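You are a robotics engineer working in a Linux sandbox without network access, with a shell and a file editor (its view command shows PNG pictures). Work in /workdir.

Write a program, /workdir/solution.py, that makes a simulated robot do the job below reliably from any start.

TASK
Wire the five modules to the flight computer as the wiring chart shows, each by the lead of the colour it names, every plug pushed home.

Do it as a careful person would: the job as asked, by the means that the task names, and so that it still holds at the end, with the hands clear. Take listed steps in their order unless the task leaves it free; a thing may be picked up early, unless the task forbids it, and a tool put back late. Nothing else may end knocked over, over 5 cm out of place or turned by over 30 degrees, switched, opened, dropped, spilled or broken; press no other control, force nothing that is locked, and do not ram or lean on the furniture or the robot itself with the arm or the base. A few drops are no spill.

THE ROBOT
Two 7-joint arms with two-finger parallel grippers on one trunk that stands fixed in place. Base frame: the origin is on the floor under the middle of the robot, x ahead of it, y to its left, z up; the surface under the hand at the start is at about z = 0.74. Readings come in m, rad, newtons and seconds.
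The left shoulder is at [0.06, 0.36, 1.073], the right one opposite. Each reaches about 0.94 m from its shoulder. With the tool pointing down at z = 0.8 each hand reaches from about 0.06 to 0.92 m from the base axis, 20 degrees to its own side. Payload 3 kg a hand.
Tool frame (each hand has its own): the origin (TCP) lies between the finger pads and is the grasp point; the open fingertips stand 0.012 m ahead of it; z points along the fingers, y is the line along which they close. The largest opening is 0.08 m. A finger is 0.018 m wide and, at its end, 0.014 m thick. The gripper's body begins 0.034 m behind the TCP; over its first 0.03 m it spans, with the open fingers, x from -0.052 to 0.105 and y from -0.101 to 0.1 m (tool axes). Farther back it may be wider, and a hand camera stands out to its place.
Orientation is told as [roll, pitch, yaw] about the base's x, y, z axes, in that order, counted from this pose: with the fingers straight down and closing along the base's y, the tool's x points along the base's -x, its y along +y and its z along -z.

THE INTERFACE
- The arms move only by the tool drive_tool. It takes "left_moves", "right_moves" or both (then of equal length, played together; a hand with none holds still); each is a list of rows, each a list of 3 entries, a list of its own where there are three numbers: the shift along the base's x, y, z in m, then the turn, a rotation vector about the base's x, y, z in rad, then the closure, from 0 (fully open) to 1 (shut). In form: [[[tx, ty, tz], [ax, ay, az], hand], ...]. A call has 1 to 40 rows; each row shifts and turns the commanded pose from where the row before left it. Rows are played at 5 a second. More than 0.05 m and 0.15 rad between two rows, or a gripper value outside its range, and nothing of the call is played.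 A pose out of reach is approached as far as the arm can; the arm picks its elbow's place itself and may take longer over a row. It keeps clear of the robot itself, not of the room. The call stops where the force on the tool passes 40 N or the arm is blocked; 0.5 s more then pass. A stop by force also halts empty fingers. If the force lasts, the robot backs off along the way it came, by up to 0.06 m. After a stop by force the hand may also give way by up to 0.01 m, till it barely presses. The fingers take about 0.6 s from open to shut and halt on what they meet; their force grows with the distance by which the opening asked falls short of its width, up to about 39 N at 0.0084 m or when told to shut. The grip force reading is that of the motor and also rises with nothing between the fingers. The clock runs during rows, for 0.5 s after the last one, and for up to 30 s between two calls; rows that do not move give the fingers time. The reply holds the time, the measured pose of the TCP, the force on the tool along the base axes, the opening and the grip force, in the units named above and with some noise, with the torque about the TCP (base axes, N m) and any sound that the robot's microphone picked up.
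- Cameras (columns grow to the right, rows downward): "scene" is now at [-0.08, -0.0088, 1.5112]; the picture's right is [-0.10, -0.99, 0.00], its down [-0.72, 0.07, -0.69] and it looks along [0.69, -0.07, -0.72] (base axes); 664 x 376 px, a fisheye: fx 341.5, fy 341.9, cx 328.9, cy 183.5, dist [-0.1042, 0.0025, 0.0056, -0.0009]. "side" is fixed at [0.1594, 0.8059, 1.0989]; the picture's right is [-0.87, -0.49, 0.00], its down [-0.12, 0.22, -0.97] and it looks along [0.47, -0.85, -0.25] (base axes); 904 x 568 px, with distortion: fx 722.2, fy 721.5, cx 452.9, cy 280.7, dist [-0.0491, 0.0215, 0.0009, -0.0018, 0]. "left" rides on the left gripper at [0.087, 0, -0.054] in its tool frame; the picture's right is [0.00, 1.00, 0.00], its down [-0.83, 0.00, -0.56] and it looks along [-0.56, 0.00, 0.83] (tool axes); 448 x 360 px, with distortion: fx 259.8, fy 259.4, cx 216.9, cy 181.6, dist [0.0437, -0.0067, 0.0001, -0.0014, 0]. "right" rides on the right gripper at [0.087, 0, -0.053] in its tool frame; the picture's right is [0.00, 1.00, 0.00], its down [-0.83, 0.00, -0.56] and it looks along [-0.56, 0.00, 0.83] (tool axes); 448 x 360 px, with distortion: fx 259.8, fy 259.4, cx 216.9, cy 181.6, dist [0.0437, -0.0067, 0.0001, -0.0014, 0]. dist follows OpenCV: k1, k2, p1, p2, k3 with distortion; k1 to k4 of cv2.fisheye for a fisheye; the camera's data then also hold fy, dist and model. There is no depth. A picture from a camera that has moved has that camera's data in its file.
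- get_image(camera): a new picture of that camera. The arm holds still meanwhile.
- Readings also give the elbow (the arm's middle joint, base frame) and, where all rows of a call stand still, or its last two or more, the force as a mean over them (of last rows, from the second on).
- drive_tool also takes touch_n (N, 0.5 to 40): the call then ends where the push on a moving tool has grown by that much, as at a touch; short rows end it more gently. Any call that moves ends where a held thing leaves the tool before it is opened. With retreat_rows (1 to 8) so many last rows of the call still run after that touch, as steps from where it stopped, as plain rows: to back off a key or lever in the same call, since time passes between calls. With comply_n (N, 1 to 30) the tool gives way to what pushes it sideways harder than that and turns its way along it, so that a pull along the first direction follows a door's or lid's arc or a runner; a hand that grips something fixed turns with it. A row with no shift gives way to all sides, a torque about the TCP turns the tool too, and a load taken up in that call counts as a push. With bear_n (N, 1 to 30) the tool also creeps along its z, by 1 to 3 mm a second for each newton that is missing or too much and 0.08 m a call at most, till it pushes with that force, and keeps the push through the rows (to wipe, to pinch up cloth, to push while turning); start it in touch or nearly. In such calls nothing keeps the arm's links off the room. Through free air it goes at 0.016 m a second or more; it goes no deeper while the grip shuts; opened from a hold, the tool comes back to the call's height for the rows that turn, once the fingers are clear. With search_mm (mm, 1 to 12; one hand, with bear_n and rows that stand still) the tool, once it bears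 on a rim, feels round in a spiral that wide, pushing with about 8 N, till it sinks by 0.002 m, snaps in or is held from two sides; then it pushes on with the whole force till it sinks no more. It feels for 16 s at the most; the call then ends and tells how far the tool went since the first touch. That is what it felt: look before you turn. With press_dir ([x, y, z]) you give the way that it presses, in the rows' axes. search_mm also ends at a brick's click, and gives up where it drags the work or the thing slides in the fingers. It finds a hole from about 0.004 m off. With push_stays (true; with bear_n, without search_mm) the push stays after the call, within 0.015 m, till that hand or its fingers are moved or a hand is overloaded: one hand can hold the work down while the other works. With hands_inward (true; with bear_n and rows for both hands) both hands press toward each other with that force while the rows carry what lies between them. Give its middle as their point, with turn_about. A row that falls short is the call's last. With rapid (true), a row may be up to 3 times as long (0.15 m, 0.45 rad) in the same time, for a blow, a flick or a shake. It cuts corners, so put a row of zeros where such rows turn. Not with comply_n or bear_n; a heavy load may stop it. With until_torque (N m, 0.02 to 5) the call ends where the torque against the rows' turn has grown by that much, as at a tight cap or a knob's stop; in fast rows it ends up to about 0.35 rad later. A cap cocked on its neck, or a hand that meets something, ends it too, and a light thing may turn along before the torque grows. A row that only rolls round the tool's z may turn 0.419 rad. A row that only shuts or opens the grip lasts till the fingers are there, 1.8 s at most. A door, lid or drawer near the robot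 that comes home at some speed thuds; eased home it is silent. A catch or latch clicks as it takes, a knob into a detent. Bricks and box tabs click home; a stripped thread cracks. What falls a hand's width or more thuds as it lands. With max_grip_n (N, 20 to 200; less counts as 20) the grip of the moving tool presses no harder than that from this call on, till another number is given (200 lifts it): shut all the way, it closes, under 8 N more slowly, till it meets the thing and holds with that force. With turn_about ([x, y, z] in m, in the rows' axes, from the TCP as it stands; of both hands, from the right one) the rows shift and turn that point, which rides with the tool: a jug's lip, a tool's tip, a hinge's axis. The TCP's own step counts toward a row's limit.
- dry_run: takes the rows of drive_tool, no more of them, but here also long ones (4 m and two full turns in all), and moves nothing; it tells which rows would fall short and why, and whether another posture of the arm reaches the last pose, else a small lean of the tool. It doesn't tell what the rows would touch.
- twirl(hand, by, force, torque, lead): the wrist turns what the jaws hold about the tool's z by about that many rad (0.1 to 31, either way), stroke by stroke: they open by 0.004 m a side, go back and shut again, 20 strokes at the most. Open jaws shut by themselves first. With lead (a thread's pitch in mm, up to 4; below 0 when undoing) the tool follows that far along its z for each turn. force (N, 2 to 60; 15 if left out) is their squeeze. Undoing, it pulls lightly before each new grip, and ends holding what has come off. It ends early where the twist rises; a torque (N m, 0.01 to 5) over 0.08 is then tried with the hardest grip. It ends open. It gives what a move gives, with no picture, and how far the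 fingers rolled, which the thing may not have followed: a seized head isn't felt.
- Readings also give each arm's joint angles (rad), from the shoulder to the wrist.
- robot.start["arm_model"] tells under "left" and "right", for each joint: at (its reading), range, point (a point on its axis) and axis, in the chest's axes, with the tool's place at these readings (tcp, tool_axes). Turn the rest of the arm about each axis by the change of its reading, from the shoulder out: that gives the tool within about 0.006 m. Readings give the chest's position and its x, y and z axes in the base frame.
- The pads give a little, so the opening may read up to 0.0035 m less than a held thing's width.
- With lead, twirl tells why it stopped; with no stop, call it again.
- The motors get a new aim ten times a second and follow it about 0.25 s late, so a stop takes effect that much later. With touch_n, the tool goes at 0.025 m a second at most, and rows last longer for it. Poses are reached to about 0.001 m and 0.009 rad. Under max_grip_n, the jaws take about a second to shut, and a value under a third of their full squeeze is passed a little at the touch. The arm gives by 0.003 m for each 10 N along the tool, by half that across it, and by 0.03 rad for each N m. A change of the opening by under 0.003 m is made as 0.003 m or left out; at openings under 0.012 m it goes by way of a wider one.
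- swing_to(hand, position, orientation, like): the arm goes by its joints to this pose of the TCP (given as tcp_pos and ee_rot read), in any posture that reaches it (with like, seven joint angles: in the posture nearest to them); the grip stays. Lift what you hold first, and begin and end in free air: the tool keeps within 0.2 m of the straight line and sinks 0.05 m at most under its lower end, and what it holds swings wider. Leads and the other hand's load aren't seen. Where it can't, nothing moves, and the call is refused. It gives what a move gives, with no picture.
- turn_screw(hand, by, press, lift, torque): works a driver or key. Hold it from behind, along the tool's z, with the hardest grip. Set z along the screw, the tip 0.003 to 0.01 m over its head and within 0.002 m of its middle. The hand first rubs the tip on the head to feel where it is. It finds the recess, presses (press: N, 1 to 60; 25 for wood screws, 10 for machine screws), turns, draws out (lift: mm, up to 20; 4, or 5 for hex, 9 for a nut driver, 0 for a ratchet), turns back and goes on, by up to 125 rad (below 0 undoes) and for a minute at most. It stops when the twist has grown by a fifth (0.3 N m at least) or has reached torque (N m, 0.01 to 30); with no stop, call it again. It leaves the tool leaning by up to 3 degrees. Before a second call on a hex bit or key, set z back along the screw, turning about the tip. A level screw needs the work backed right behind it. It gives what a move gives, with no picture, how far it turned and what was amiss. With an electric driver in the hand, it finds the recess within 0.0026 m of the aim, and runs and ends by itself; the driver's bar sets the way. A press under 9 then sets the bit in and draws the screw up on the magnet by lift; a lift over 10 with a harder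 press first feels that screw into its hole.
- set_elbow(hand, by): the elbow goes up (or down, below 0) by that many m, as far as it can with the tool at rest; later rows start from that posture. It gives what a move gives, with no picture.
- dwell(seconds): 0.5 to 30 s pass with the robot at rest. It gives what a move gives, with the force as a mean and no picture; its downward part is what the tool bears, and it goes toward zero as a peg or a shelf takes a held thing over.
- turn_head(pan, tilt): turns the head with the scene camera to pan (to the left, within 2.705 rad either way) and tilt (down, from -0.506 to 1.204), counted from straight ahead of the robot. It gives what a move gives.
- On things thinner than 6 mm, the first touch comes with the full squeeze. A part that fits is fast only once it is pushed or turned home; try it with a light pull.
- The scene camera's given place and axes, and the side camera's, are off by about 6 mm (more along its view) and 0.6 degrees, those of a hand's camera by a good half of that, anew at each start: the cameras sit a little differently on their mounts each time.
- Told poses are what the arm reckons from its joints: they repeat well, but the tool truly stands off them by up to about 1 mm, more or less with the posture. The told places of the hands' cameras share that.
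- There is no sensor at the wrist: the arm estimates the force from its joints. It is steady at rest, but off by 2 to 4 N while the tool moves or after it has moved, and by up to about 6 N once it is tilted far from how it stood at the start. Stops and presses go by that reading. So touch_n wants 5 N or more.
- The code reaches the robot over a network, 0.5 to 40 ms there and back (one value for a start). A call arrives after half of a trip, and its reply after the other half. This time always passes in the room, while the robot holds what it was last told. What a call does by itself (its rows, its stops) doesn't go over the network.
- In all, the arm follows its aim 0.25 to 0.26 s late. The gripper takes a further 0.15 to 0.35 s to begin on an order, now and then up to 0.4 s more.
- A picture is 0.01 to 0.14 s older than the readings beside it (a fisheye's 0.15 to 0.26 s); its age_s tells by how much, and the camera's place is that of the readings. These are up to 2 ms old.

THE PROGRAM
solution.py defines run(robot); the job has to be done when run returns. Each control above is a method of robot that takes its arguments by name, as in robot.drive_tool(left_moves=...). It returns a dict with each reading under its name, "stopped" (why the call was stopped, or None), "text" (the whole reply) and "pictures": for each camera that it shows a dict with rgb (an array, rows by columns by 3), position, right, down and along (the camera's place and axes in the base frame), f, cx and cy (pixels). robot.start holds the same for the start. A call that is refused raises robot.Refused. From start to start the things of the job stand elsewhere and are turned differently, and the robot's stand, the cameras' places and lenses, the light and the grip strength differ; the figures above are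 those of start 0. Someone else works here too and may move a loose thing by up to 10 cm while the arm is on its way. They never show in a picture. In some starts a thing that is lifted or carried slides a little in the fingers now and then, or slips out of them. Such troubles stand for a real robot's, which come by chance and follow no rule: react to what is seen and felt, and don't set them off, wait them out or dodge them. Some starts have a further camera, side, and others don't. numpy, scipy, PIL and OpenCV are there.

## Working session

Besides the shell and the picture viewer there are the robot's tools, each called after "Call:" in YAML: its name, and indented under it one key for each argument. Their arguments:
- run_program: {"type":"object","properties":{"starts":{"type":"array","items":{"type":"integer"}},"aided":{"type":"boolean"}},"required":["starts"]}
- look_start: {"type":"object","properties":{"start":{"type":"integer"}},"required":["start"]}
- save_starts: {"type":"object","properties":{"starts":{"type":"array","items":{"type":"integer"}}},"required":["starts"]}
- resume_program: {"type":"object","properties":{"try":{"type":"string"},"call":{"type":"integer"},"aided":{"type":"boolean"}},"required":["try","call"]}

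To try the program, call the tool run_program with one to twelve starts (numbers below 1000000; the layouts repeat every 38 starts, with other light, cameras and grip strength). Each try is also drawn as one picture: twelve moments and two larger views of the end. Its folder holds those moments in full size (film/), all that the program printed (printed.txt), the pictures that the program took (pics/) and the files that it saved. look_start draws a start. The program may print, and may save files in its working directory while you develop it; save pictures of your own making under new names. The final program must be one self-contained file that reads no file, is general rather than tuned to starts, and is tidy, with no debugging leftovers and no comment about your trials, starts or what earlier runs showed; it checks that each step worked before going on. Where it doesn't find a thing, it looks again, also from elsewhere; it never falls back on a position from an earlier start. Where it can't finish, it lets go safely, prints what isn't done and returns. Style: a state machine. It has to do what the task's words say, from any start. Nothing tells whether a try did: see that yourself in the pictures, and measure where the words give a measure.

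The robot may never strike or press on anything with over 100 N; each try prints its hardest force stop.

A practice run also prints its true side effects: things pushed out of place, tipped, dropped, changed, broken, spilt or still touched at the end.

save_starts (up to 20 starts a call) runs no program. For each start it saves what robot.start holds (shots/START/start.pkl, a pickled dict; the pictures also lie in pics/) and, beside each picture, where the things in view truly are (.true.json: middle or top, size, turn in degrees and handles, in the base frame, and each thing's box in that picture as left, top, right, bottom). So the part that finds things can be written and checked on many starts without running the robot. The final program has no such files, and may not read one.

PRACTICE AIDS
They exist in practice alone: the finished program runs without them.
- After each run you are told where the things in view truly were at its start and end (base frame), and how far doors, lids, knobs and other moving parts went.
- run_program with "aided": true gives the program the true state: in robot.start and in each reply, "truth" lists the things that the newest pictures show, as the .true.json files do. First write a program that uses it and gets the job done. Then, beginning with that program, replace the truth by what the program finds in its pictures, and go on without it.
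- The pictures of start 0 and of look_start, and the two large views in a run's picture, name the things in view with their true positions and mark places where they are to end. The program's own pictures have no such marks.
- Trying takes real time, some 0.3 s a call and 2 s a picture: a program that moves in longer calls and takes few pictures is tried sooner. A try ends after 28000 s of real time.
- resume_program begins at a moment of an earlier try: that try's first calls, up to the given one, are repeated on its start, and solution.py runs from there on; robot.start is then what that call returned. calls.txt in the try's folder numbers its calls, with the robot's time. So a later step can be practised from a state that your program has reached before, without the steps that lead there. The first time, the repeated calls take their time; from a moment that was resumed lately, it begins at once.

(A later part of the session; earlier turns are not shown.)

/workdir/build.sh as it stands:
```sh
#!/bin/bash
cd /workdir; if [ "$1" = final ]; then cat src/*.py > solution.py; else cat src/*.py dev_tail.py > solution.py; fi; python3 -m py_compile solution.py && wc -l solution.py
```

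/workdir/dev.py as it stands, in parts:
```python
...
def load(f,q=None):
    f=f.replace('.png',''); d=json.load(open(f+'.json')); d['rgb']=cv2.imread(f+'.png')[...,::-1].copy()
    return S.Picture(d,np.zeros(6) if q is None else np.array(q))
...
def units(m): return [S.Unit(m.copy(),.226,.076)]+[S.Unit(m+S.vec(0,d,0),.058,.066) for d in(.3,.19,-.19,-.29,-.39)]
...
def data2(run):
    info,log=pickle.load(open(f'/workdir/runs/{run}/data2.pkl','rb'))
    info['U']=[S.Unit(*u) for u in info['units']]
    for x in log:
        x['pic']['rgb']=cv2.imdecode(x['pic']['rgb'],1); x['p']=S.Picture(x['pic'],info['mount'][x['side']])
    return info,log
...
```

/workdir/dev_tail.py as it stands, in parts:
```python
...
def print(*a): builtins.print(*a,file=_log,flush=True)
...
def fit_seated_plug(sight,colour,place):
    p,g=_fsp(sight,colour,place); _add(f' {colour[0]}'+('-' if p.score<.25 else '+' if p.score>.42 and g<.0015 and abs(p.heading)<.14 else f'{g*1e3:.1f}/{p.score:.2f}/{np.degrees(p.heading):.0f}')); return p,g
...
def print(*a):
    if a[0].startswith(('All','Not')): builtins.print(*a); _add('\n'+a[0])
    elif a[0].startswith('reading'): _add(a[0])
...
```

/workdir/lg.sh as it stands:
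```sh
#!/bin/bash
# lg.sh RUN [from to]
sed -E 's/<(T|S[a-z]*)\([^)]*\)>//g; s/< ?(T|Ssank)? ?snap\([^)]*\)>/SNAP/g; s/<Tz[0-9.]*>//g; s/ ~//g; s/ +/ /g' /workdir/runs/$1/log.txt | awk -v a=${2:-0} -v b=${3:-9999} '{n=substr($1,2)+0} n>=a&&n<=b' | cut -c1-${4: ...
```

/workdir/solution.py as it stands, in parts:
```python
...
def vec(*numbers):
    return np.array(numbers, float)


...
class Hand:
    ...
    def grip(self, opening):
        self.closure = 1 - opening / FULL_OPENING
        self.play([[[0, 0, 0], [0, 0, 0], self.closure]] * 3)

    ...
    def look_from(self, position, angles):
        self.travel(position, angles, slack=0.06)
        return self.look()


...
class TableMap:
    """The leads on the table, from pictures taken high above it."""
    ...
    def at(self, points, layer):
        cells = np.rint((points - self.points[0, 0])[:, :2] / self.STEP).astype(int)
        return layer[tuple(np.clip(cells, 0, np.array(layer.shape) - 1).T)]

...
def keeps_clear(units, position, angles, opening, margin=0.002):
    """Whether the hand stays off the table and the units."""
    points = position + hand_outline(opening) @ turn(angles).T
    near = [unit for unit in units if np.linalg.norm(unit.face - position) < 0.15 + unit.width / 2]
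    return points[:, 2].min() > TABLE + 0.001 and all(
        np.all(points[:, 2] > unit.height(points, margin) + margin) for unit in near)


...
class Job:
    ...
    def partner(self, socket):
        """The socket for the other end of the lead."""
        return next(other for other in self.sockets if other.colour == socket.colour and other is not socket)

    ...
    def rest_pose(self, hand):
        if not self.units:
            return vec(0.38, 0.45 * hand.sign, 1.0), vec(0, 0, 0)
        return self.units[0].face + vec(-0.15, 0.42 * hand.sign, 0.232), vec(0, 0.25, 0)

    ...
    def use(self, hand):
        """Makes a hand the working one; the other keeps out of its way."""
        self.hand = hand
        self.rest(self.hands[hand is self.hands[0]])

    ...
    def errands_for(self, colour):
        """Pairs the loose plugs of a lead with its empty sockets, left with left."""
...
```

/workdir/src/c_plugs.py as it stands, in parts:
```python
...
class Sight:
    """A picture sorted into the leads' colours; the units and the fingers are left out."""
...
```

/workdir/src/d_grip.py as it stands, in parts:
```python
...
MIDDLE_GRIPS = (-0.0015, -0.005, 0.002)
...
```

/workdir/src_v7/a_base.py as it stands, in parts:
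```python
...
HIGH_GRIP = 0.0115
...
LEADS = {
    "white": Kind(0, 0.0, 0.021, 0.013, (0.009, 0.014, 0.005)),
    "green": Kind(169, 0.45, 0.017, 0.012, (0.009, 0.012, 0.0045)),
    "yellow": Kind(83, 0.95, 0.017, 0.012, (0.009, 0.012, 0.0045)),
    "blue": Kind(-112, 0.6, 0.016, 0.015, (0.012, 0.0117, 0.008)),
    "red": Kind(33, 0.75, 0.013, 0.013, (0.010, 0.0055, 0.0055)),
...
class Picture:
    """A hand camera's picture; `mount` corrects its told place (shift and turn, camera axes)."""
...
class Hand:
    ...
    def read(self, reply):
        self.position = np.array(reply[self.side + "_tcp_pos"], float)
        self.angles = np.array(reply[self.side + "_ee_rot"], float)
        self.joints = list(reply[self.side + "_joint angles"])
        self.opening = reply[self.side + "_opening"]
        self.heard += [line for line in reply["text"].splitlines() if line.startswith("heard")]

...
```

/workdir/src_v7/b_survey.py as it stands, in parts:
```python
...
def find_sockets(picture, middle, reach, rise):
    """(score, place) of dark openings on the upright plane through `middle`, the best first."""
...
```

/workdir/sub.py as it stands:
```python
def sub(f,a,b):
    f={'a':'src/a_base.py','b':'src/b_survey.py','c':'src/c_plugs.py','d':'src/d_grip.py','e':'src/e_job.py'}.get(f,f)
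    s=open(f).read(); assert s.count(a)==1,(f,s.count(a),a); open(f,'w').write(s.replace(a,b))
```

Call:
run_program:
  starts: [51,40,22,44,1,6,10,15]
  aided: true

```text
start 51: the program ran to its end; ended at 1662 s after 855 calls; force stops 2, the hardest at 47 N; side effects: none; picture: runs/054_start51/film.png
truly, at the start (base frame, m): white lead middle [0.577, 0.119, 0.743]; white plug middle [0.583, 0.359, 0.746], turned -1.0 degrees; white plug middle [0.553, -0.12, 0.746], turned 169.0 degrees; green lead middle [0.396, -0.09, 0.743]; green plug middle [0.405, 0.151, 0.746], turned -2.0 degrees; green plug middle [0.387, -0.33, 0.746], turned 178.0 degrees; yellow lead middle [0.516, -0.038, 0.747]; yellow plug middle [0.53, 0.202, 0.748], turned -74.0 degrees; yellow plug middle [0.473, -0.274, 0.748], turned 34.0 degrees; blue lead middle [0.575, -0.198, 0.743]; blue plug middle [0.585, 0.044, 0.747], turned -1.0 degrees; blue plug middle [0.565, -0.44, 0.747], turned 178.0 degrees; red lead middle [0.468, -0.149, 0.743]; red plug middle [0.418, 0.086, 0.746], turned 12.0 degrees; red plug middle [0.518, -0.384, 0.746], turned -170.0 degrees; wiring chart middle [0.799, -0.067, 0.885], turned -89.0 degrees
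truly, at the end (base frame, m): white lead middle [0.513, 0.169, 0.757]; white plug middle [0.62, 0.285, 0.774], turned -90.0 degrees; white plug middle [0.62, 0.029, 0.774], turned -90.0 degrees; green lead middle [0.506, 0.069, 0.757]; green plug middle [0.62, 0.175, 0.774], turned -90.0 degrees; green plug middle [0.62, -0.059, 0.774], turned -90.0 degrees; yellow lead middle [0.517, -0.075, 0.761]; yellow plug middle [0.62, 0.073, 0.774], turned 91.0 degrees; yellow plug middle [0.62, -0.205, 0.775], turned 91.0 degrees; blue lead middle [0.518, -0.15, 0.755]; blue plug middle [0.622, -0.015, 0.774], turned -90.0 degrees; blue plug middle [0.623, -0.305, 0.774], turned -90.0 degrees; red lead middle [0.518, -0.252, 0.757]; red plug middle [0.621, -0.103, 0.774], turned -90.0 degrees; red plug middle [0.621, -0.405, 0.774], turned -90.0 degrees
All five modules are wired.
t 1662 {'look_over': 31, 'put_down': 11, 'push_home': 10, 'dangle': 4, 'drag': 5, 'check_all': 3}

start 40: the program ran to its end; ended at 2167 s after 1049 calls; force stops 0; side effects: none; picture: runs/054_start40/film.png
truly, at the start (base frame, m): white lead middle [0.62, 0.145, 0.743]; white plug middle [0.643, 0.384, 0.746], turned -6.0 degrees; white plug middle [0.632, -0.092, 0.746], turned -167.0 degrees; green lead middle [0.453, 0.123, 0.743]; green plug middle [0.456, 0.364, 0.746], turned -1.0 degrees; green plug middle [0.45, -0.117, 0.746], turned 179.0 degrees; yellow lead middle [0.599, 0.07, 0.745]; yellow plug middle [0.536, 0.296, 0.746], turned 2.0 degrees; yellow plug middle [0.644, -0.157, 0.746], turned 173.0 degrees; blue lead middle [0.569, -0.083, 0.743]; blue plug middle [0.604, 0.154, 0.747], turned -1.0 degrees; blue plug middle [0.551, -0.323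, 0.747], turned 180.0 degrees; red lead middle [0.621, 0.018, 0.744]; red plug middle [0.65, 0.255, 0.746], turned -2.0 degrees; red plug middle [0.571, -0.216, 0.746], turned 167.0 degrees; wiring chart middle [0.851, 0.04, 0.885], turned -90.0 degrees
truly, at the end (base frame, m): white lead middle [0.568, 0.269, 0.765]; white plug middle [0.67, 0.385, 0.774], turned 90.0 degrees; white plug middle [0.67, 0.129, 0.773], turned -90.0 degrees; green lead middle [0.556, 0.165, 0.76]; green plug middle [0.67, 0.275, 0.774], turned -90.0 degrees; green plug middle [0.67, 0.041, 0.774], turned -89.0 degrees; yellow lead middle [0.582, 0.013, 0.757]; yellow plug middle [0.67, 0.173, 0.774], turned -90.0 degrees; yellow plug middle [0.67, -0.105, 0.774], turned -89.0 degrees; blue lead middle [0.614, -0.013, 0.77]; blue plug middle [0.672, 0.085, 0.774], turned -91.0 degrees; blue plug middle [0.672, -0.204, 0.774], turned -91.0 degrees; red lead middle [0.569, -0.153, 0.754]; red plug middle [0.671, -0.003, 0.774], turned -90.0 degrees; red plug middle [0.671, -0.305, 0.774], turned -90.0 degrees
All five modules are wired.
t 2166 {'look_over': 39, 'put_down': 18, 'push_home': 10, 'recover': 1, 'dangle': 9, 'check_all': 2}

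start 22: the program ran to its end; ended at 1456 s after 746 calls; force stops 3, the hardest at 40 N; side effects: none; picture: runs/054_start22/film.png
truly, at the start (base frame, m): white lead middle [0.69, 0.193, 0.743]; white plug middle [0.658, 0.429, 0.746], turned 0.0 degrees; white plug middle [0.685, -0.04, 0.746], turned 159.0 degrees; green lead middle [0.532, 0.155, 0.743]; green plug middle [0.553, 0.395, 0.746], turned -5.0 degrees; green plug middle [0.51, -0.084, 0.746], turned 175.0 degrees; yellow lead middle [0.594, -0.093, 0.743]; yellow plug middle [0.588, 0.148, 0.746], turned 1.0 degrees; yellow plug middle [0.6, -0.333, 0.746], turned -179.0 degrees; blue lead middle [0.649, 0.038, 0.743]; blue plug middle [0.695, 0.276, 0.747], turned -11.0 degrees; blue plug middle [0.617, -0.203, 0.747], turned 174.0 degrees; red lead middle [0.651, -0.139, 0.743]; red plug middle [0.68, 0.1, 0.746], turned -10.0 degrees; red plug middle [0.649, -0.379, 0.746], turned -178.0 degrees; wiring chart middle [0.901, 0.04, 0.885], turned -90.0 degrees
truly, at the end (base frame, m): white lead middle [0.609, 0.254, 0.755]; white plug middle [0.72, 0.385, 0.773], turned -90.0 degrees; white plug middle [0.72, 0.129, 0.774], turned -90.0 degrees; green lead middle [0.606, 0.162, 0.757]; green plug middle [0.72, 0.275, 0.774], turned 90.0 degrees; green plug middle [0.72, 0.041, 0.774], turned 90.0 degrees; yellow lead middle [0.617, 0.018, 0.757]; yellow plug middle [0.72, 0.173, 0.774], turned -90.0 degrees; yellow plug middle [0.72, -0.105, 0.773], turned -90.0 degrees; blue lead middle [0.618, -0.047, 0.755]; blue plug middle [0.722, 0.085, 0.774], turned -90.0 degrees; blue plug middle [0.723, -0.205, 0.774], turned -90.0 degrees; red lead middle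 [0.619, -0.153, 0.754]; red plug middle [0.721, -0.003, 0.774], turned -90.0 degrees; red plug middle [0.721, -0.305, 0.774], turned -90.0 degrees
All five modules are wired.
t 1456 {'look_over': 29, 'put_down': 12, 'dangle': 3, 'push_home': 10, 'drag': 3, 'check_all': 1}

start 44: the program ran to its end; ended at 1499 s after 751 calls; force stops 0; side effects: none; picture: runs/054_start44/film.png
truly, at the start (base frame, m): white lead middle [0.687, 0.106, 0.743]; white plug middle [0.678, 0.347, 0.746], turned 2.0 degrees; white plug middle [0.698, -0.134, 0.746], turned -177.0 degrees; green lead middle [0.502, 0.126, 0.743]; green plug middle [0.501, 0.367, 0.746], turned 0.0 degrees; green plug middle [0.504, -0.114, 0.746], turned -180.0 degrees; yellow lead middle [0.559, 0.014, 0.743]; yellow plug middle [0.539, 0.253, 0.746], turned 5.0 degrees; yellow plug middle [0.579, -0.226, 0.746], turned -175.0 degrees; blue lead middle [0.653, -0.077, 0.744]; blue plug middle [0.708, 0.159, 0.747], turned -14.0 degrees; blue plug middle [0.604, -0.316, 0.747], turned 168.0 degrees; red lead middle [0.543, -0.115, 0.744]; red plug middle [0.563, 0.125, 0.747], turned -4.0 degrees; red plug middle [0.522, -0.355, 0.746], turned 175.0 degrees; wiring chart middle [0.906, -0.013, 0.885], turned -90.0 degrees
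truly, at the end (base frame, m): white lead middle [0.61, 0.222, 0.757]; white plug middle [0.72, 0.335, 0.774], turned -90.0 degrees; white plug middle [0.719, 0.082, 0.774], turned -97.0 degrees; green lead middle [0.606, 0.11, 0.757]; green plug middle [0.72, 0.226, 0.774], turned -91.0 degrees; green plug middle [0.72, -0.009, 0.774], turned -90.0 degrees; yellow lead middle [0.617, -0.029, 0.757]; yellow plug middle [0.72, 0.123, 0.774], turned -89.0 degrees; yellow plug middle [0.721, -0.155, 0.774], turned -90.0 degrees; blue lead middle [0.621, -0.105, 0.755]; blue plug middle [0.722, 0.035, 0.774], turned -91.0 degrees; blue plug middle [0.723, -0.255, 0.774], turned -90.0 degrees; red lead middle [0.619, -0.194, 0.755]; red plug middle [0.721, -0.053, 0.774], turned -90.0 degrees; red plug middle [0.721, -0.355, 0.774], turned -90.0 degrees
All five modules are wired.
t 1499 {'look_over': 29, 'put_down': 12, 'rake': 1, 'push_home': 11, 'dangle': 2, 'check_all': 2, 'recover': 1}

start 1: the program ran to its end; ended at 1377 s after 699 calls; force stops 0; side effects: none; picture: runs/054_start1/film.png
truly, at the start (base frame, m): white lead middle [0.688, 0.12, 0.743]; white plug middle [0.678, 0.36, 0.746], turned 2.0 degrees; white plug middle [0.698, -0.12, 0.746], turned -178.0 degrees; green lead middle [0.499, 0.092, 0.743]; green plug middle [0.512, 0.332, 0.746], turned -3.0 degrees; green plug middle [0.485, -0.148, 0.746], turned 177.0 degrees; yellow lead middle [0.615, 0.025, 0.744]; yellow plug middle [0.644, 0.263, 0.746], turned -8.0 degrees; yellow plug middle [0.579, -0.212, 0.746], turned 172.0 degrees; blue lead middle [0.668, -0.118, 0.743]; blue plug middle [0.671, 0.125, 0.747], turned -1.0 degrees; blue plug middle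 [0.666, -0.36, 0.747], turned 179.0 degrees; red lead middle [0.583, -0.01, 0.743]; red plug middle [0.54, 0.225, 0.746], turned 8.0 degrees; red plug middle [0.625, -0.243, 0.746], turned 178.0 degrees; wiring chart middle [0.913, 0.052, 0.885], turned -90.0 degrees
truly, at the end (base frame, m): white lead middle [0.609, 0.259, 0.755]; white plug middle [0.72, 0.385, 0.774], turned -90.0 degrees; white plug middle [0.72, 0.129, 0.774], turned -91.0 degrees; green lead middle [0.606, 0.159, 0.756]; green plug middle [0.72, 0.275, 0.774], turned 90.0 degrees; green plug middle [0.72, 0.041, 0.774], turned 90.0 degrees; yellow lead middle [0.612, 0.034, 0.759]; yellow plug middle [0.72, 0.173, 0.774], turned -90.0 degrees; yellow plug middle [0.72, -0.105, 0.775], turned -90.0 degrees; blue lead middle [0.618, -0.053, 0.755]; blue plug middle [0.722, 0.085, 0.774], turned -90.0 degrees; blue plug middle [0.723, -0.204, 0.774], turned -90.0 degrees; red lead middle [0.619, -0.152, 0.754]; red plug middle [0.721, -0.003, 0.774], turned -90.0 degrees; red plug middle [0.721, -0.305, 0.774], turned -90.0 degrees
All five modules are wired.
t 1377 {'look_over': 27, 'put_down': 12, 'rake': 1, 'dangle': 2, 'push_home': 10, 'drag': 1, 'check_all': 1}

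start 6: the program ran to its end; ended at 1657 s after 845 calls; force stops 0; side effects: none; picture: runs/054_start6/film.png
truly, at the start (base frame, m): white lead middle [0.687, 0.106, 0.743]; white plug middle [0.678, 0.347, 0.746], turned 2.0 degrees; white plug middle [0.698, -0.134, 0.746], turned -177.0 degrees; green lead middle [0.502, 0.126, 0.743]; green plug middle [0.501, 0.367, 0.746], turned 0.0 degrees; green plug middle [0.504, -0.114, 0.746], turned -180.0 degrees; yellow lead middle [0.559, 0.014, 0.743]; yellow plug middle [0.539, 0.253, 0.746], turned 5.0 degrees; yellow plug middle [0.579, -0.226, 0.746], turned -175.0 degrees; blue lead middle [0.653, -0.077, 0.744]; blue plug middle [0.708, 0.159, 0.747], turned -14.0 degrees; blue plug middle [0.604, -0.316, 0.747], turned 168.0 degrees; red lead middle [0.543, -0.115, 0.744]; red plug middle [0.563, 0.125, 0.747], turned -4.0 degrees; red plug middle [0.522, -0.355, 0.746], turned 175.0 degrees
truly, at the end (base frame, m): white lead middle [0.609, 0.218, 0.757]; white plug middle [0.72, 0.335, 0.774], turned -90.0 degrees; white plug middle [0.72, 0.081, 0.774], turned -95.0 degrees; green lead middle [0.605, 0.115, 0.756]; green plug middle [0.72, 0.225, 0.774], turned -89.0 degrees; green plug middle [0.72, -0.008, 0.774], turned -90.0 degrees; yellow lead middle [0.634, -0.05, 0.762]; yellow plug middle [0.72, 0.122, 0.774], turned -87.0 degrees; yellow plug middle [0.72, -0.155, 0.774], turned -90.0 degrees; blue lead middle [0.619, -0.103, 0.756]; blue plug middle [0.722, 0.035, 0.774], turned -90.0 degrees; blue plug middle [0.723, -0.255, 0.774], turned -90.0 degrees; red lead middle [0.619, -0.199, 0.755]; red plug middle [0.721, -0.053, 0.774], turned -90.0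 degrees; red plug middle [0.721, -0.354, 0.774], turned -91.0 degrees
All five modules are wired.
t 1658 {'look_over': 31, 'put_down': 12, 'rake': 1, 'push_home': 10, 'dangle': 3, 'drag': 4, 'check_all': 3}

start 10: the program ran to its end; ended at 1525 s after 803 calls; force stops 0; side effects: none; picture: runs/054_start10/film.png
truly, at the start (base frame, m): white lead middle [0.705, 0.071, 0.743]; white plug middle [0.729, 0.311, 0.746], turned -6.0 degrees; white plug middle [0.682, -0.168, 0.746], turned 174.0 degrees; green lead middle [0.599, -0.019, 0.743]; green plug middle [0.64, 0.217, 0.746], turned -10.0 degrees; green plug middle [0.557, -0.257, 0.746], turned 170.0 degrees; yellow lead middle [0.672, -0.077, 0.743]; yellow plug middle [0.69, 0.163, 0.746], turned -4.0 degrees; yellow plug middle [0.656, -0.317, 0.746], turned 176.0 degrees; blue lead middle [0.736, -0.07, 0.743]; blue plug middle [0.745, 0.172, 0.747], turned -2.0 degrees; blue plug middle [0.726, -0.313, 0.747], turned 178.0 degrees; red lead middle [0.627, -0.136, 0.743]; red plug middle [0.651, 0.103, 0.746], turned -6.0 degrees; red plug middle [0.603, -0.376, 0.746], turned 174.0 degrees
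truly, at the end (base frame, m): white lead middle [0.661, 0.169, 0.757]; white plug middle [0.77, 0.285, 0.774], turned -90.0 degrees; white plug middle [0.77, 0.029, 0.774], turned -90.0 degrees; green lead middle [0.656, 0.069, 0.757]; green plug middle [0.77, 0.175, 0.774], turned -90.0 degrees; green plug middle [0.771, -0.059, 0.774], turned -90.0 degrees; yellow lead middle [0.664, -0.07, 0.756]; yellow plug middle [0.77, 0.073, 0.774], turned -90.0 degrees; yellow plug middle [0.77, -0.205, 0.775], turned -90.0 degrees; blue lead middle [0.674, -0.156, 0.754]; blue plug middle [0.772, -0.015, 0.774], turned -90.0 degrees; blue plug middle [0.772, -0.305, 0.774], turned -90.0 degrees; red lead middle [0.669, -0.25, 0.755]; red plug middle [0.771, -0.103, 0.774], turned -90.0 degrees; red plug middle [0.771, -0.405, 0.774], turned -90.0 degrees
All five modules are wired.
t 1525 {'look_over': 26, 'put_down': 13, 'push_home': 10, 'dangle': 2, 'recover': 2, 'check_all': 5}

start 15: the program ran to its end; ended at 1216 s after 607 calls; force stops 0; side effects: none; picture: runs/054_start15/film.png
truly, at the start (base frame, m): white lead middle [0.731, 0.08, 0.744]; white plug middle [0.787, 0.315, 0.746], turned -14.0 degrees; white plug middle [0.66, -0.148, 0.747], turned 156.0 degrees; green lead middle [0.535, -0.028, 0.743]; green plug middle [0.533, 0.213, 0.746], turned 1.0 degrees; green plug middle [0.538, -0.268, 0.746], turned -179.0 degrees; yellow lead middle [0.626, -0.088, 0.743]; yellow plug middle [0.596, 0.15, 0.746], turned 7.0 degrees; yellow plug middle [0.657, -0.327, 0.746], turned -173.0 degrees; blue lead middle [0.676, -0.092, 0.744]; blue plug middle [0.637, 0.147, 0.747], turned 6.0 degrees; blue plug middle [0.741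, -0.325, 0.747], turned -160.0 degrees; red lead middle [0.693, -0.174, 0.743]; red plug middle [0.698, 0.066, 0.746], turned -2.0 degrees; red plug middle [0.685, -0.414, 0.746], turned -179.0 degrees
truly, at the end (base frame, m): white lead middle [0.659, 0.108, 0.756]; white plug middle [0.77, 0.235, 0.775], turned -90.0 degrees; white plug middle [0.77, -0.02, 0.774], turned -90.0 degrees; green lead middle [0.656, 0.007, 0.754]; green plug middle [0.77, 0.125, 0.774], turned -90.0 degrees; green plug middle [0.77, -0.108, 0.774], turned -90.0 degrees; yellow lead middle [0.662, -0.13, 0.759]; yellow plug middle [0.769, 0.02, 0.774], turned -81.0 degrees; yellow plug middle [0.77, -0.255, 0.775], turned -90.0 degrees; blue lead middle [0.666, -0.212, 0.755]; blue plug middle [0.773, -0.064, 0.774], turned -90.0 degrees; blue plug middle [0.773, -0.355, 0.774], turned -90.0 degrees; red lead middle [0.669, -0.302, 0.754]; red plug middle [0.771, -0.153, 0.774], turned -90.0 degrees; red plug middle [0.771, -0.455, 0.774], turned -90.0 degrees
All five modules are wired.
t 1216 {'look_over': 23, 'put_down': 8, 'push_home': 10, 'drag': 2, 'recover': 1, 'dangle': 1, 'check_all': 1}
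```

```bash
cd /workdir; grep -c thud runs/054_*/log.txt | tr '\n' ' '; grep -h -A1 'TAKE_CABLE' runs/054_*/log.txt | grep -o '!!.*' | sort | uniq -c; grep -H CHECK runs/054_*/log.txt | sed 's/ ~//g; s/runs.054_start//; s/.log.txt//' | cut -c1-130; python3 - <<'E'
import pickle,cv2,numpy as np,glob
I=[]
for r in sorted(glob.glob('runs/054_*')):
    info,log=pickle.load(open(r+'/data2.pkl','rb'))
    for x in log:
        if x['tag']=='after':
            im=cv2.imdecode(x['pic']['rgb'],1)[...,::-1].copy(); cv2.putText(im,r[14:]+' '+str(x['n']),(5,30),0,1,(0,0,255),2); I.append(cv2.resize(im,None,fx=.43,fy=.43,interpolation=cv2.INTER_AREA))
I+=[I[0]*0]*(-len(I)%7)
cv2.imwrite('/tmp/a.png',np.vstack([np.hstack(I[i:i+7]) for i in range(0,len(I),7)]))
E
```

```text
runs/054_start1/log.txt:0 runs/054_start10/log.txt:0 runs/054_start15/log.txt:0 runs/054_start22/log.txt:0 runs/054_start40/log.txt:2 runs/054_start44/log.txt:0 runs/054_start51/log.txt:0 runs/054_start6/log.txt:0       2 !!fingers meet something beside 
1:c676 CHECK r+ b+ y+ r+ g+ b+ w+ y+ g+ w+
10:c477 CHECK r- b- y- r- g1.2/0.64/-9 b4.9/0.64/1 w2.7/0.89/-12 y- g+ w+ | PUSH_AGAIN <T snapz45.1>
10:c508 CHECK r- b- y- r- g2.4/0.65/-8 b+ w2.6/0.89/-15 y- g+ w+ | PUSH_AGAIN <Tz46.2>
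10:c538 CHECK r- b- y- r- g1.4/0.65/-9 b+ w+ y- g+ w+
10:c749 CHECK r+ b+ y+ r+ g1.8/0.68/-8 b+ w+ y+ g+ w+ | PUSH_AGAIN <Tz46.5>
10:c780 CHECK r+ b+ y+ r+ g+ b+ w+ y+ g+ w+
15:c584 CHECK r+ b+ y+ r+ g+ b+ w+ y0.8/0.58/9 g+ w+
22:c723 CHECK r+ b+ y+ r+ g+ b+ w+ y+ g+ w+
40:c993 CHECK r+ b+ y+ r+ g+ b+ w2.1/0.85/-3 y+ g+ w+ | PUSH_AGAIN <Tz45.7>
40:c1024 CHECK r+ b+ y+ r+ g+ b+ w+ y+ g+ w+
44:c450 CHECK r- b- y- r- g- b+ w1.5/0.94/-10 y- g+ w-
44:c728 CHECK r+ b+ y+ r+ g+ b+ w1.0/0.87/-9 y+ g+ w+
51:c769 CHECK r+ b+ y+ r+ g2.9/0.72/-13 b+ w2.9/0.85/-5 y+ g+ w+ | PUSH_AGAIN <Tz45.2>
51:c799 CHECK r+ b+ y+ r+ g3.7/0.53/-12 b+ w+ y+ g+ w+ | PUSH_AGAIN
51:c832 CHECK r+ b+ y+ r+ g+ b+ w+ y+ g+ w+
6:c760 CHECK r+ b+ y+ r+ g2.6/0.68/-12 b2.2/0.62/3 w+ y+ g+ w+ | PUSH_AGAIN <Tz45.3>
6:c791 CHECK r+ b+ y+ r+ g+ b1.9/0.66/3 w+ y+ g+ w+ | PUSH_AGAIN <Tz45.0>
6:c821 CHECK r+ b+ y+ r+ g+ b+ w+ y+ g+ w+
```

View /tmp/a.png

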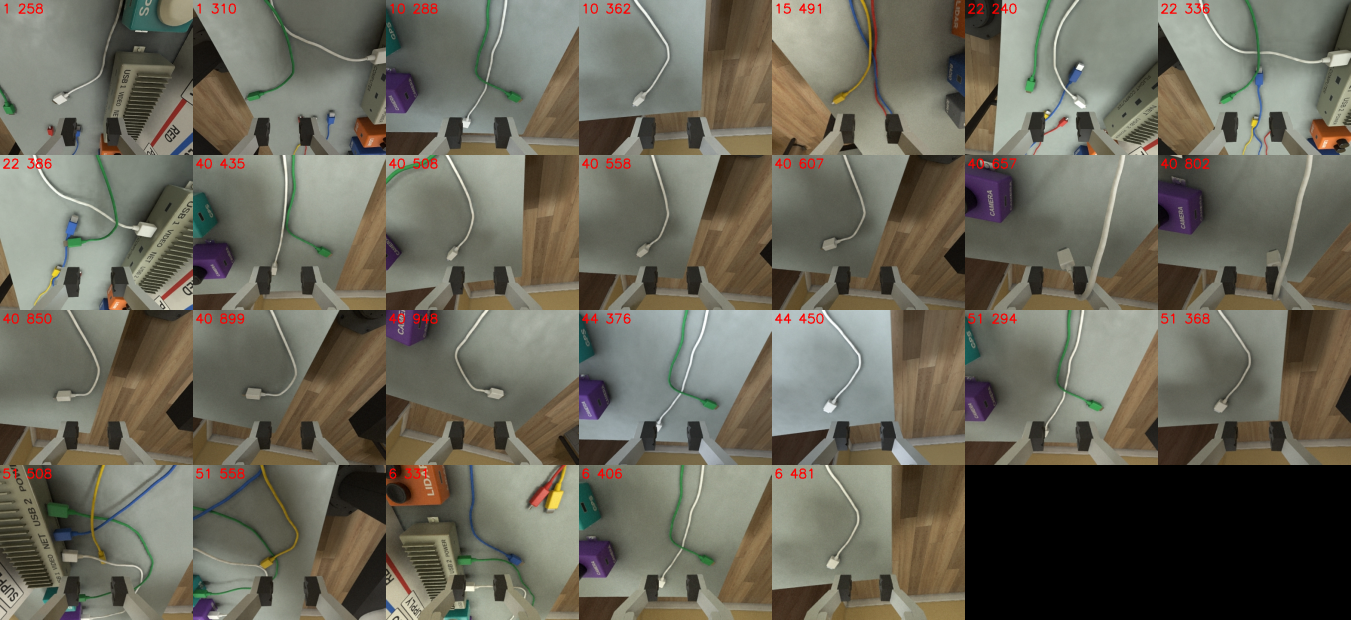

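```bash
cd /workdir && ./lg.sh 054_start40 400 1000 140; cat > /tmp/t.py <<'E'
import pickle,cv2,numpy as np,glob,sys
sys.path.insert(0,'/workdir')
exec(''.join(open(f).read() for f in sorted(glob.glob('/workdir/src/*.py'))))
from multiprocessing import Pool
def f(r):
    info,log=pickle.load(open(r+'/data2.pkl','rb')); out=[]
    L=[x for x in log if x['tag']=='check_all']
    for i,x in enumerate(L):
        c,pl=info['sockets'][i%10]; d=dict(x['pic']); d['rgb']=cv2.imdecode(d['rgb'],1)
        place=pl[x['side']]; T=[t for t in x['truth'] if t['name']==c+' plug' and np.linalg.norm(np.array(t['centre'])-place+(.014,0,0))<.008]
        if not T: continue
        p,g=fit_seated_plug(Sight(Picture(d,info['mount'][x['side']]),[]),c,place)
        yaw=T[0]['yaw']; out.append((c,np.degrees(p.heading),(yaw%180)-90,g*1e3,p.score))
    return out
R=sum(Pool(8).map(f,sorted(glob.glob('/workdir/runs/054_*')+glob.glob('/workdir/runs/047_*'))),[])
for c in LEADS:
    A=np.array([r[1:] for r in R if r[0]==c]); e=A[:,0]-A[:,1]; s=abs(A[:,1])<=1
    print(c,len(A),'err sd %.1f max %.1f'%(e.std(),abs(e).max()),'straight: |head| p90 %.1f max %.1f'%(np.percentile(abs(A[s,0]),90),abs(A[s,0]).max()),'gap mean %.2f sd %.2f p95 %.2f'%(A[s,2].mean(),A[s,2].std(),np.percentile(A[s,2],95)))
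E
python3 /tmp/t.py; python3 - <<'E'
import pickle,cv2,numpy as np
info,log=pickle.load(open('/workdir/runs/054_start40/data2.pkl','rb'))
I=[]
for i,x in enumerate(log):
    if x['tag']=='after' and x['n'] in (657,802):
        for y in (log[i-2],x,log[i+1]):
            im=cv2.imdecode(y['pic']['rgb'],1)[...,::-1].copy(); cv2.putText(im,str(y['n']),(5,20),0,.7,(0,0,255),2); I.append(im)
cv2.imwrite('/tmp/a.png',np.vstack([np.hstack(I[:3]),np.hstack(I[3:])]))
E
```

```text
c406 green M D234 y316 l(1 -2 99) FORCED | TAKE_CABLE | DANGLE
c435 green M D221 y304 l(-2 -2 146) | gD back | PUT_DOWN
c454 green M D138 y320 l(0 -2 74) | gD SNAP
c479 white M D96 y352 l(89 -1 79) top8 | TAKE_CABLE | DANGLE
c508 white M D117 y342 sc0.61 l(-90 -0 40) top8 | gD op-8.6 | PUT_DOWN 
c528 white M D134 y391 l(89 -0 83) top8 | TAKE_CABLE | DANGLE
c558 white M D168 y368 l(-90 1 50) top8 | gD op-8.6 | PUT_DOWN
c577 white M D138 y403 l(90 1 74) top8 | TAKE_CABLE | DANGLE
c607 white M D174 y358 sc0.61 l(76 1 31) top10 | gD op-8.6 | PUT_DOWN 
c627 white M D135 y406 l(90 1 64) top8 | TAKE_CABLE | DANGLE < thudz265.0>
c657 blue M PARK D180 y-216 r(1 2 -92) | g | PUT_DOWN
c677 yellow M D142 y-325 r(-7 -1 -82) | g held(0.6 0.3 1.8)t-1 SNAP
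c703 blue M D216 y-328 r(1 1 -104) | gD SNAP
c727 red M D157 y-487 r(-0 0 -92) | gD SNAP
c751 white M D51 y332 l(-90 1 16) top8 | gD op-8.6 | PUT_DOWN 
c773 white M D138 y383 l(-90 1 57) top8 | TAKE_CABLE | DANGLE < thudz265.9>
c802 white M D101 y322 sc0.59 l(90 0 -16) top8 | gD op-8.6 | PUT_DOWN
c821 white M D140 y397 l(-90 1 54) top8 | TAKE_CABLE | DANGLE
c850 white M D201 y344 sc0.61 l(86 -0 15) top9 | gD op-8.6 | PUT_DOWN
c870 white M D134 y410 l(90 1 47) top8 | TAKE_CABLE | DANGLE
c899 white M D195 y347 sc0.60 l(77 1 14) top10 | gD op-8.6 | PUT_DOWN
c918 white M D135 y410 l(90 0 41) top8 | TAKE_CABLE | DANGLE
c948 white M D153 y368 l(20 8 -175) top12 | gD back op2.2 | PUT_DOWN
c967 white M D140 y412 l(-1 20 131) top12 | gD SNAP
c993 CHECK r+ b+ y+ r+ g+ b+ w2.1/0.85/-3 y+ g+ w+ | PUSH_AGAIN 
white 69 err sd 0.9 max 2.6 straight: |head| p90 1.7 max 2.4 gap mean 0.24 sd 0.56 p95 1.05
green 71 err sd 0.9 max 3.1 straight: |head| p90 1.7 max 3.1 gap mean -0.05 sd 0.44 p95 0.52
yellow 58 err sd 0.8 max 2.5 straight: |head| p90 1.7 max 2.3 gap mean -0.28 sd 0.50 p95 0.52
blue 62 err sd 0.9 max 2.1 straight: |head| p90 1.6 max 2.7 gap mean -0.11 sd 0.46 p95 0.65
red 58 err sd 0.7 max 2.1 straight: |head| p90 1.1 max 2.1 gap mean -0.24 sd 0.47 p95 0.47
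```

View /tmp/a.png

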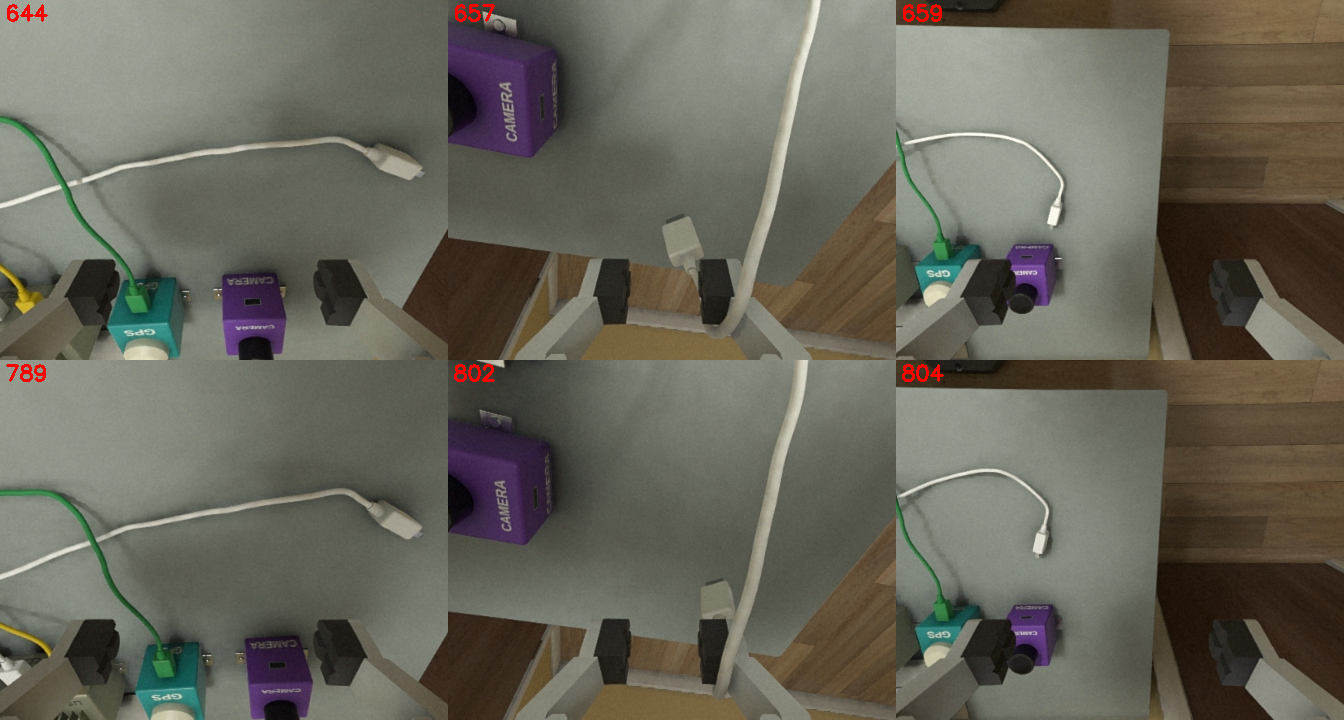

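```bash
cd /workdir && python3 - <<'E'
from sub import sub
sub('e','''            fault = max(gap / 0.0018, abs(plug.heading) / 0.17) / (1.4 if socket.pushes else 1)
''','''            fault = max(gap / (0.0024 if socket.pushes else 0.0014),
                        abs(plug.heading) / (0.08 * (1 + socket.pushes)))
''')
sub('e','''                self.socket.filled, self.socket.pushes = True, 0
                self.partner(self.socket).astray = False
''','''                self.socket.filled, self.partner(self.socket).astray = True, False
                for socket in self.sockets:
                    socket.pushes = 0
''')
sub('e','''    pushes: int = 0  # times that the seated plug was pushed again
''','''    pushes: int = 0  # times that the seated plug was pushed again since a plug last went in
''')
sub('e','''        """Maps the table and chooses the plug to deal with next."""
''','''        """Maps the table, with more views while no plug is clear to see, and chooses the next plug."""
''')
sub('e','''        position, angles = self.rest_pose(self.hand)
        pictures.append(self.hand.look_from(position - vec(0, 0.42 * self.hand.sign, 0), angles))
        self.table = TableMap([Sight(picture, self.units) for picture in pictures], self.units)
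        errands = [errand for colour in LEADS for errand in self.errands_for(colour)]
        if not errands:
            return self.check_all
        self.loose = [plug for plug, _ in errands if plug.score > 0.5]
''','''        for hand, (x, y, z) in zip([self.hand] + self.hands, MAP_VIEWS):
            self.use(hand)
            pictures.append(hand.look_from(self.units[0].face + vec(x, y, z), (0, 0.25, 0)))
            self.table = TableMap([Sight(picture, self.units) for picture in pictures], self.units)
            errands = [errand for colour in LEADS for errand in self.errands_for(colour)]
            self.loose = [plug for plug, _ in errands if plug.score > 0.5]
            if self.loose:
                break
        if not errands:
            return self.check_all
''')
sub('e','''MOST_ERRANDS = 80
''','''MAP_VIEWS = ((-0.15, 0, 0.232), (-0.13, 0.21, 0.17), (-0.13, -0.21, 0.17))
MOST_ERRANDS = 80
''')
sub('e','''        for hand, (x, y, z) in zip([self.hand] + self.hands, MAP_VIEWS):
            self.use(hand)
            pictures.append(hand.look_from(self.units[0].face + vec(x, y, z), (0, 0.25, 0)))
''','''        for hand, shift in zip([self.hand] + self.hands, MAP_VIEWS):
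            self.use(hand)
            pictures.append(hand.look_from(self.units[0].face + shift, (0, 0.25, 0)))
''')
E
./build.sh final; awk 'length>110{print FILENAME": "FNR": "length}' src/*.py; python3 -m pyflakes solution.py 2>&1 | head; python3 - <<'E'
import ast,re
s=open('/workdir/solution.py').read(); t=ast.parse(s)
names=set()
for n in ast.walk(t):
    if isinstance(n,(ast.FunctionDef,ast.ClassDef)): names.add(n.name)
    if isinstance(n,ast.Name) and isinstance(n.ctx,ast.Store): names.add(n.id)
    if isinstance(n,ast.Attribute) and isinstance(n.ctx,ast.Store): names.add(n.attr)
    if isinstance(n,ast.arg): names.add(n.arg)
print([n for n in names if len(re.findall(r'\b'+n+r'\b',s))<2])
E
```

```text
1441 solution.py
src/d_grip.py: 70: 112
src/e_job.py: 151: 112
python3.13: No module named pyflakes
[]
```

```bash
cd /workdir && sed -n 70p src/d_grip.py; sed -n 151p src/e_job.py; python3 - <<'E'
from sub import sub
sub('d','''                cost = (2.5 * (not square) + 12 * abs(lean) + 5 * abs(tilt) + 2 * backward + 0.5 * (gap < 0.004)
                        + 150 * abs(along - MIDDLE_GRIPS[0]) + 0.7 * (depth == HIGH_GRIP))
''','''                cost = (2.5 * (not square) + 12 * abs(lean) + 5 * abs(tilt) + 2 * backward
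                        + 0.5 * (gap < 0.004) + 150 * abs(along - MIDDLE_GRIPS[0])
                        + 0.7 * (depth == HIGH_GRIP))
''')
sub('e','''                sightings += [(score, place, hand) for score, place in find_sockets(picture, spot, 0.09, 0.002)]
''','''                sightings += [(*found, hand) for found in find_sockets(picture, spot, 0.09, 0.002)]
''')
E
sed -n '/^    def look_over/,/^    def errands_for/p;/^    # -------- states: turning/,/^    # -------- states: moving/p' src/e_job.py; sed -n '/^def plan_cable_grip/,$p' src/d_grip.py
```

```text
                cost = (2.5 * (not square) + 12 * abs(lean) + 5 * abs(tilt) + 2 * backward + 0.5 * (gap < 0.004)
                sightings += [(score, place, hand) for score, place in find_sockets(picture, spot, 0.09, 0.002)]
    def look_over(self):
        """Maps the table, with more views while no plug is clear to see, and chooses the next plug."""
        popped = any("pop" in sound for hand in self.hands for sound in hand.heard)
        if popped or self.errands >= MOST_ERRANDS or all(socket.filled for socket in self.sockets):
            return self.check_all
        self.errands += 1
        self.rest(self.hand)
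        self.use(self.hand)
        pictures = [hand.look() for hand in self.hands]
        for hand, shift in zip([self.hand] + self.hands, MAP_VIEWS):
            self.use(hand)
            pictures.append(hand.look_from(self.units[0].face + shift, (0, 0.25, 0)))
            self.table = TableMap([Sight(picture, self.units) for picture in pictures], self.units)
            errands = [errand for colour in LEADS for errand in self.errands_for(colour)]
            self.loose = [plug for plug, _ in errands if plug.score > 0.5]
            if self.loose:
                break
        if not errands:
            return self.check_all
        (self.plug, self.socket), self.parking = self.choose(errands)
        self.socket.tries += 1
        return self.inspect

    def errands_for(self, colour):
    # -------- states: turning over a plug that lies on its side

    def take_cable(self):
        """Takes the plug's cable a hand's length behind it, clear of other leads."""
        plug, table = self.plug, self.table
        self.socket.laid_out, self.socket.doubts = False, 0
        points = table.points[cv2.blur(table.layers[plug.colour], (3, 3)) > 0.4]
        off = abs(np.linalg.norm(points - plug.centre, axis=1) - DANGLE_LENGTH)
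        fit = (off < 0.04) & (points[:, 0] < self.face - 0.06)
        if not fit.any():
            raise Trouble(f"the {plug.colour} cable is not in view")
        spot = points[fit][np.argmax(np.minimum(table.room(plug.colour, points[fit]), 0.03) - 0.2 * off[fit])]
        cables = find_cables(self.look_round(spot, plug.heading), spot)
        self.grip = plan_cable_grip(plug, self.units, self.hand, cables)
        if self.grip is None:
            raise Trouble(f"the {plug.colour} cable does not lie free")
        self.take(self.grip, least=0.0012)
        return self.dangle

    def dangle(self):
        """Lets the plug hang by its cable and lays it down sideways, so that it lands on its broad face.

        The cable is let go while it still hangs: pressed flat, it would spring up over a finger.
        """
        hand, grip, axes = self.hand, self.grip, turn(self.grip.angles)
        self.socket.dangles += 1
        low = np.r_[grip.position[:2], TABLE + 0.06] + 0.02 * axes[:, 0]
        high = low + vec(0, 0, np.linalg.norm(self.plug.centre - grip.position) - 0.025)
        first = 1 if self.socket.dangles & 2 else -1
        sweep = max((side * 0.08 * axes[:, 1] for side in (first, -first)), key=lambda sweep: (
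            keeps_clear(self.units, low + sweep, grip.angles, 0.03),
            self.table.at((low + sweep)[None], self.table.rim)[0] > 0.02))
        if hand.move(high, step=0.005, touch_n=7):
            hand.follow([], settle=10)
        rise = hand.position - low
        hand.follow([(low + rise * np.cos(arc) + sweep * np.sin(arc) ** 2, None)
                     for arc in np.linspace(0.3, np.pi / 2, 6)], step=0.005, touch_n=10)
        self.let_go(0.025)
        return self.look_over

    # -------- states: moving a plug
def plan_cable_grip(plug, units, hand, cables):
    """The best grip on a plug's cable, with the hand's front toward the plug, or None."""
    own, grips = cables[plug.colour], []
    others = np.vstack([points for colour, points in cables.items() if colour != plug.colour])
    for point in own[::3]:
        piece = own[np.linalg.norm(own - point, axis=1) < 0.012]
        middle = piece.mean(0)
        if len(piece) < 15 or np.linalg.norm(middle - point) > 0.003:
            continue
        way = np.linalg.svd(piece[:, :2] - middle[:2], full_matrices=False)[2][0]
        x, y = way * np.sign(way @ (plug.centre - middle)[:2])
        position = np.r_[middle[:2], max(middle[2] - 0.006, TABLE + 0.0012) + FINGER_REACH]
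        angles = vec(0, 0, np.arctan2(y, x))
        if hand.reaches(position, angles) and keeps_clear(units, position, angles, 0.018):
            off = abs(np.linalg.norm(plug.centre - middle) - DANGLE_LENGTH)
            cost = snag(others, position, angles, 0.024) + 100 * (middle[2] - TABLE + off)
            grips.append(Grip(position, angles, 0.018, np.zeros(3), cost=cost))
    return min(grips, key=lambda grip: grip.cost, default=None)
```

```bash
cd /workdir && python3 - <<'E'
from sub import sub
sub('e','''        self.socket.dangles += 1
        low =''','''        low =''')
sub('e','''        first = 1 if self.socket.dangles & 2 else -1
        sweep = max((side * 0.08 * axes[:, 1] for side in (first, -first)), key=lambda sweep: (
            keeps_clear(self.units, low + sweep, grip.angles, 0.03),
            self.table.at((low + sweep)[None], self.table.rim)[0] > 0.02))
''','''
        def has_room(sweep):
            return (keeps_clear(self.units, low + sweep, grip.angles, 0.03),
                    self.table.at((low + sweep)[None], self.table.rim)[0] > 0.02)

        aside = (-0.08, 0.08, 0.08, -0.08)[self.socket.dangles % 4] * axes[:, 1]
        sweep = max(aside, -aside, key=has_room)
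        self.socket.dangles += 1
''')
E
./build.sh final; awk 'length>110{print FILENAME": "FNR": "length}' src/*.py; rm -rf src_v8; cp -r src src_v8; grep -n -i -E 'start [0-9]|trial|debug|truth|open\(' solution.py
```

```text
1445 solution.py
665:            trials = random.multivariate_normal(mean, covariance, 300, method="cholesky")
666:            best = trials[np.argsort(scorer(trials))[-40:]]
```

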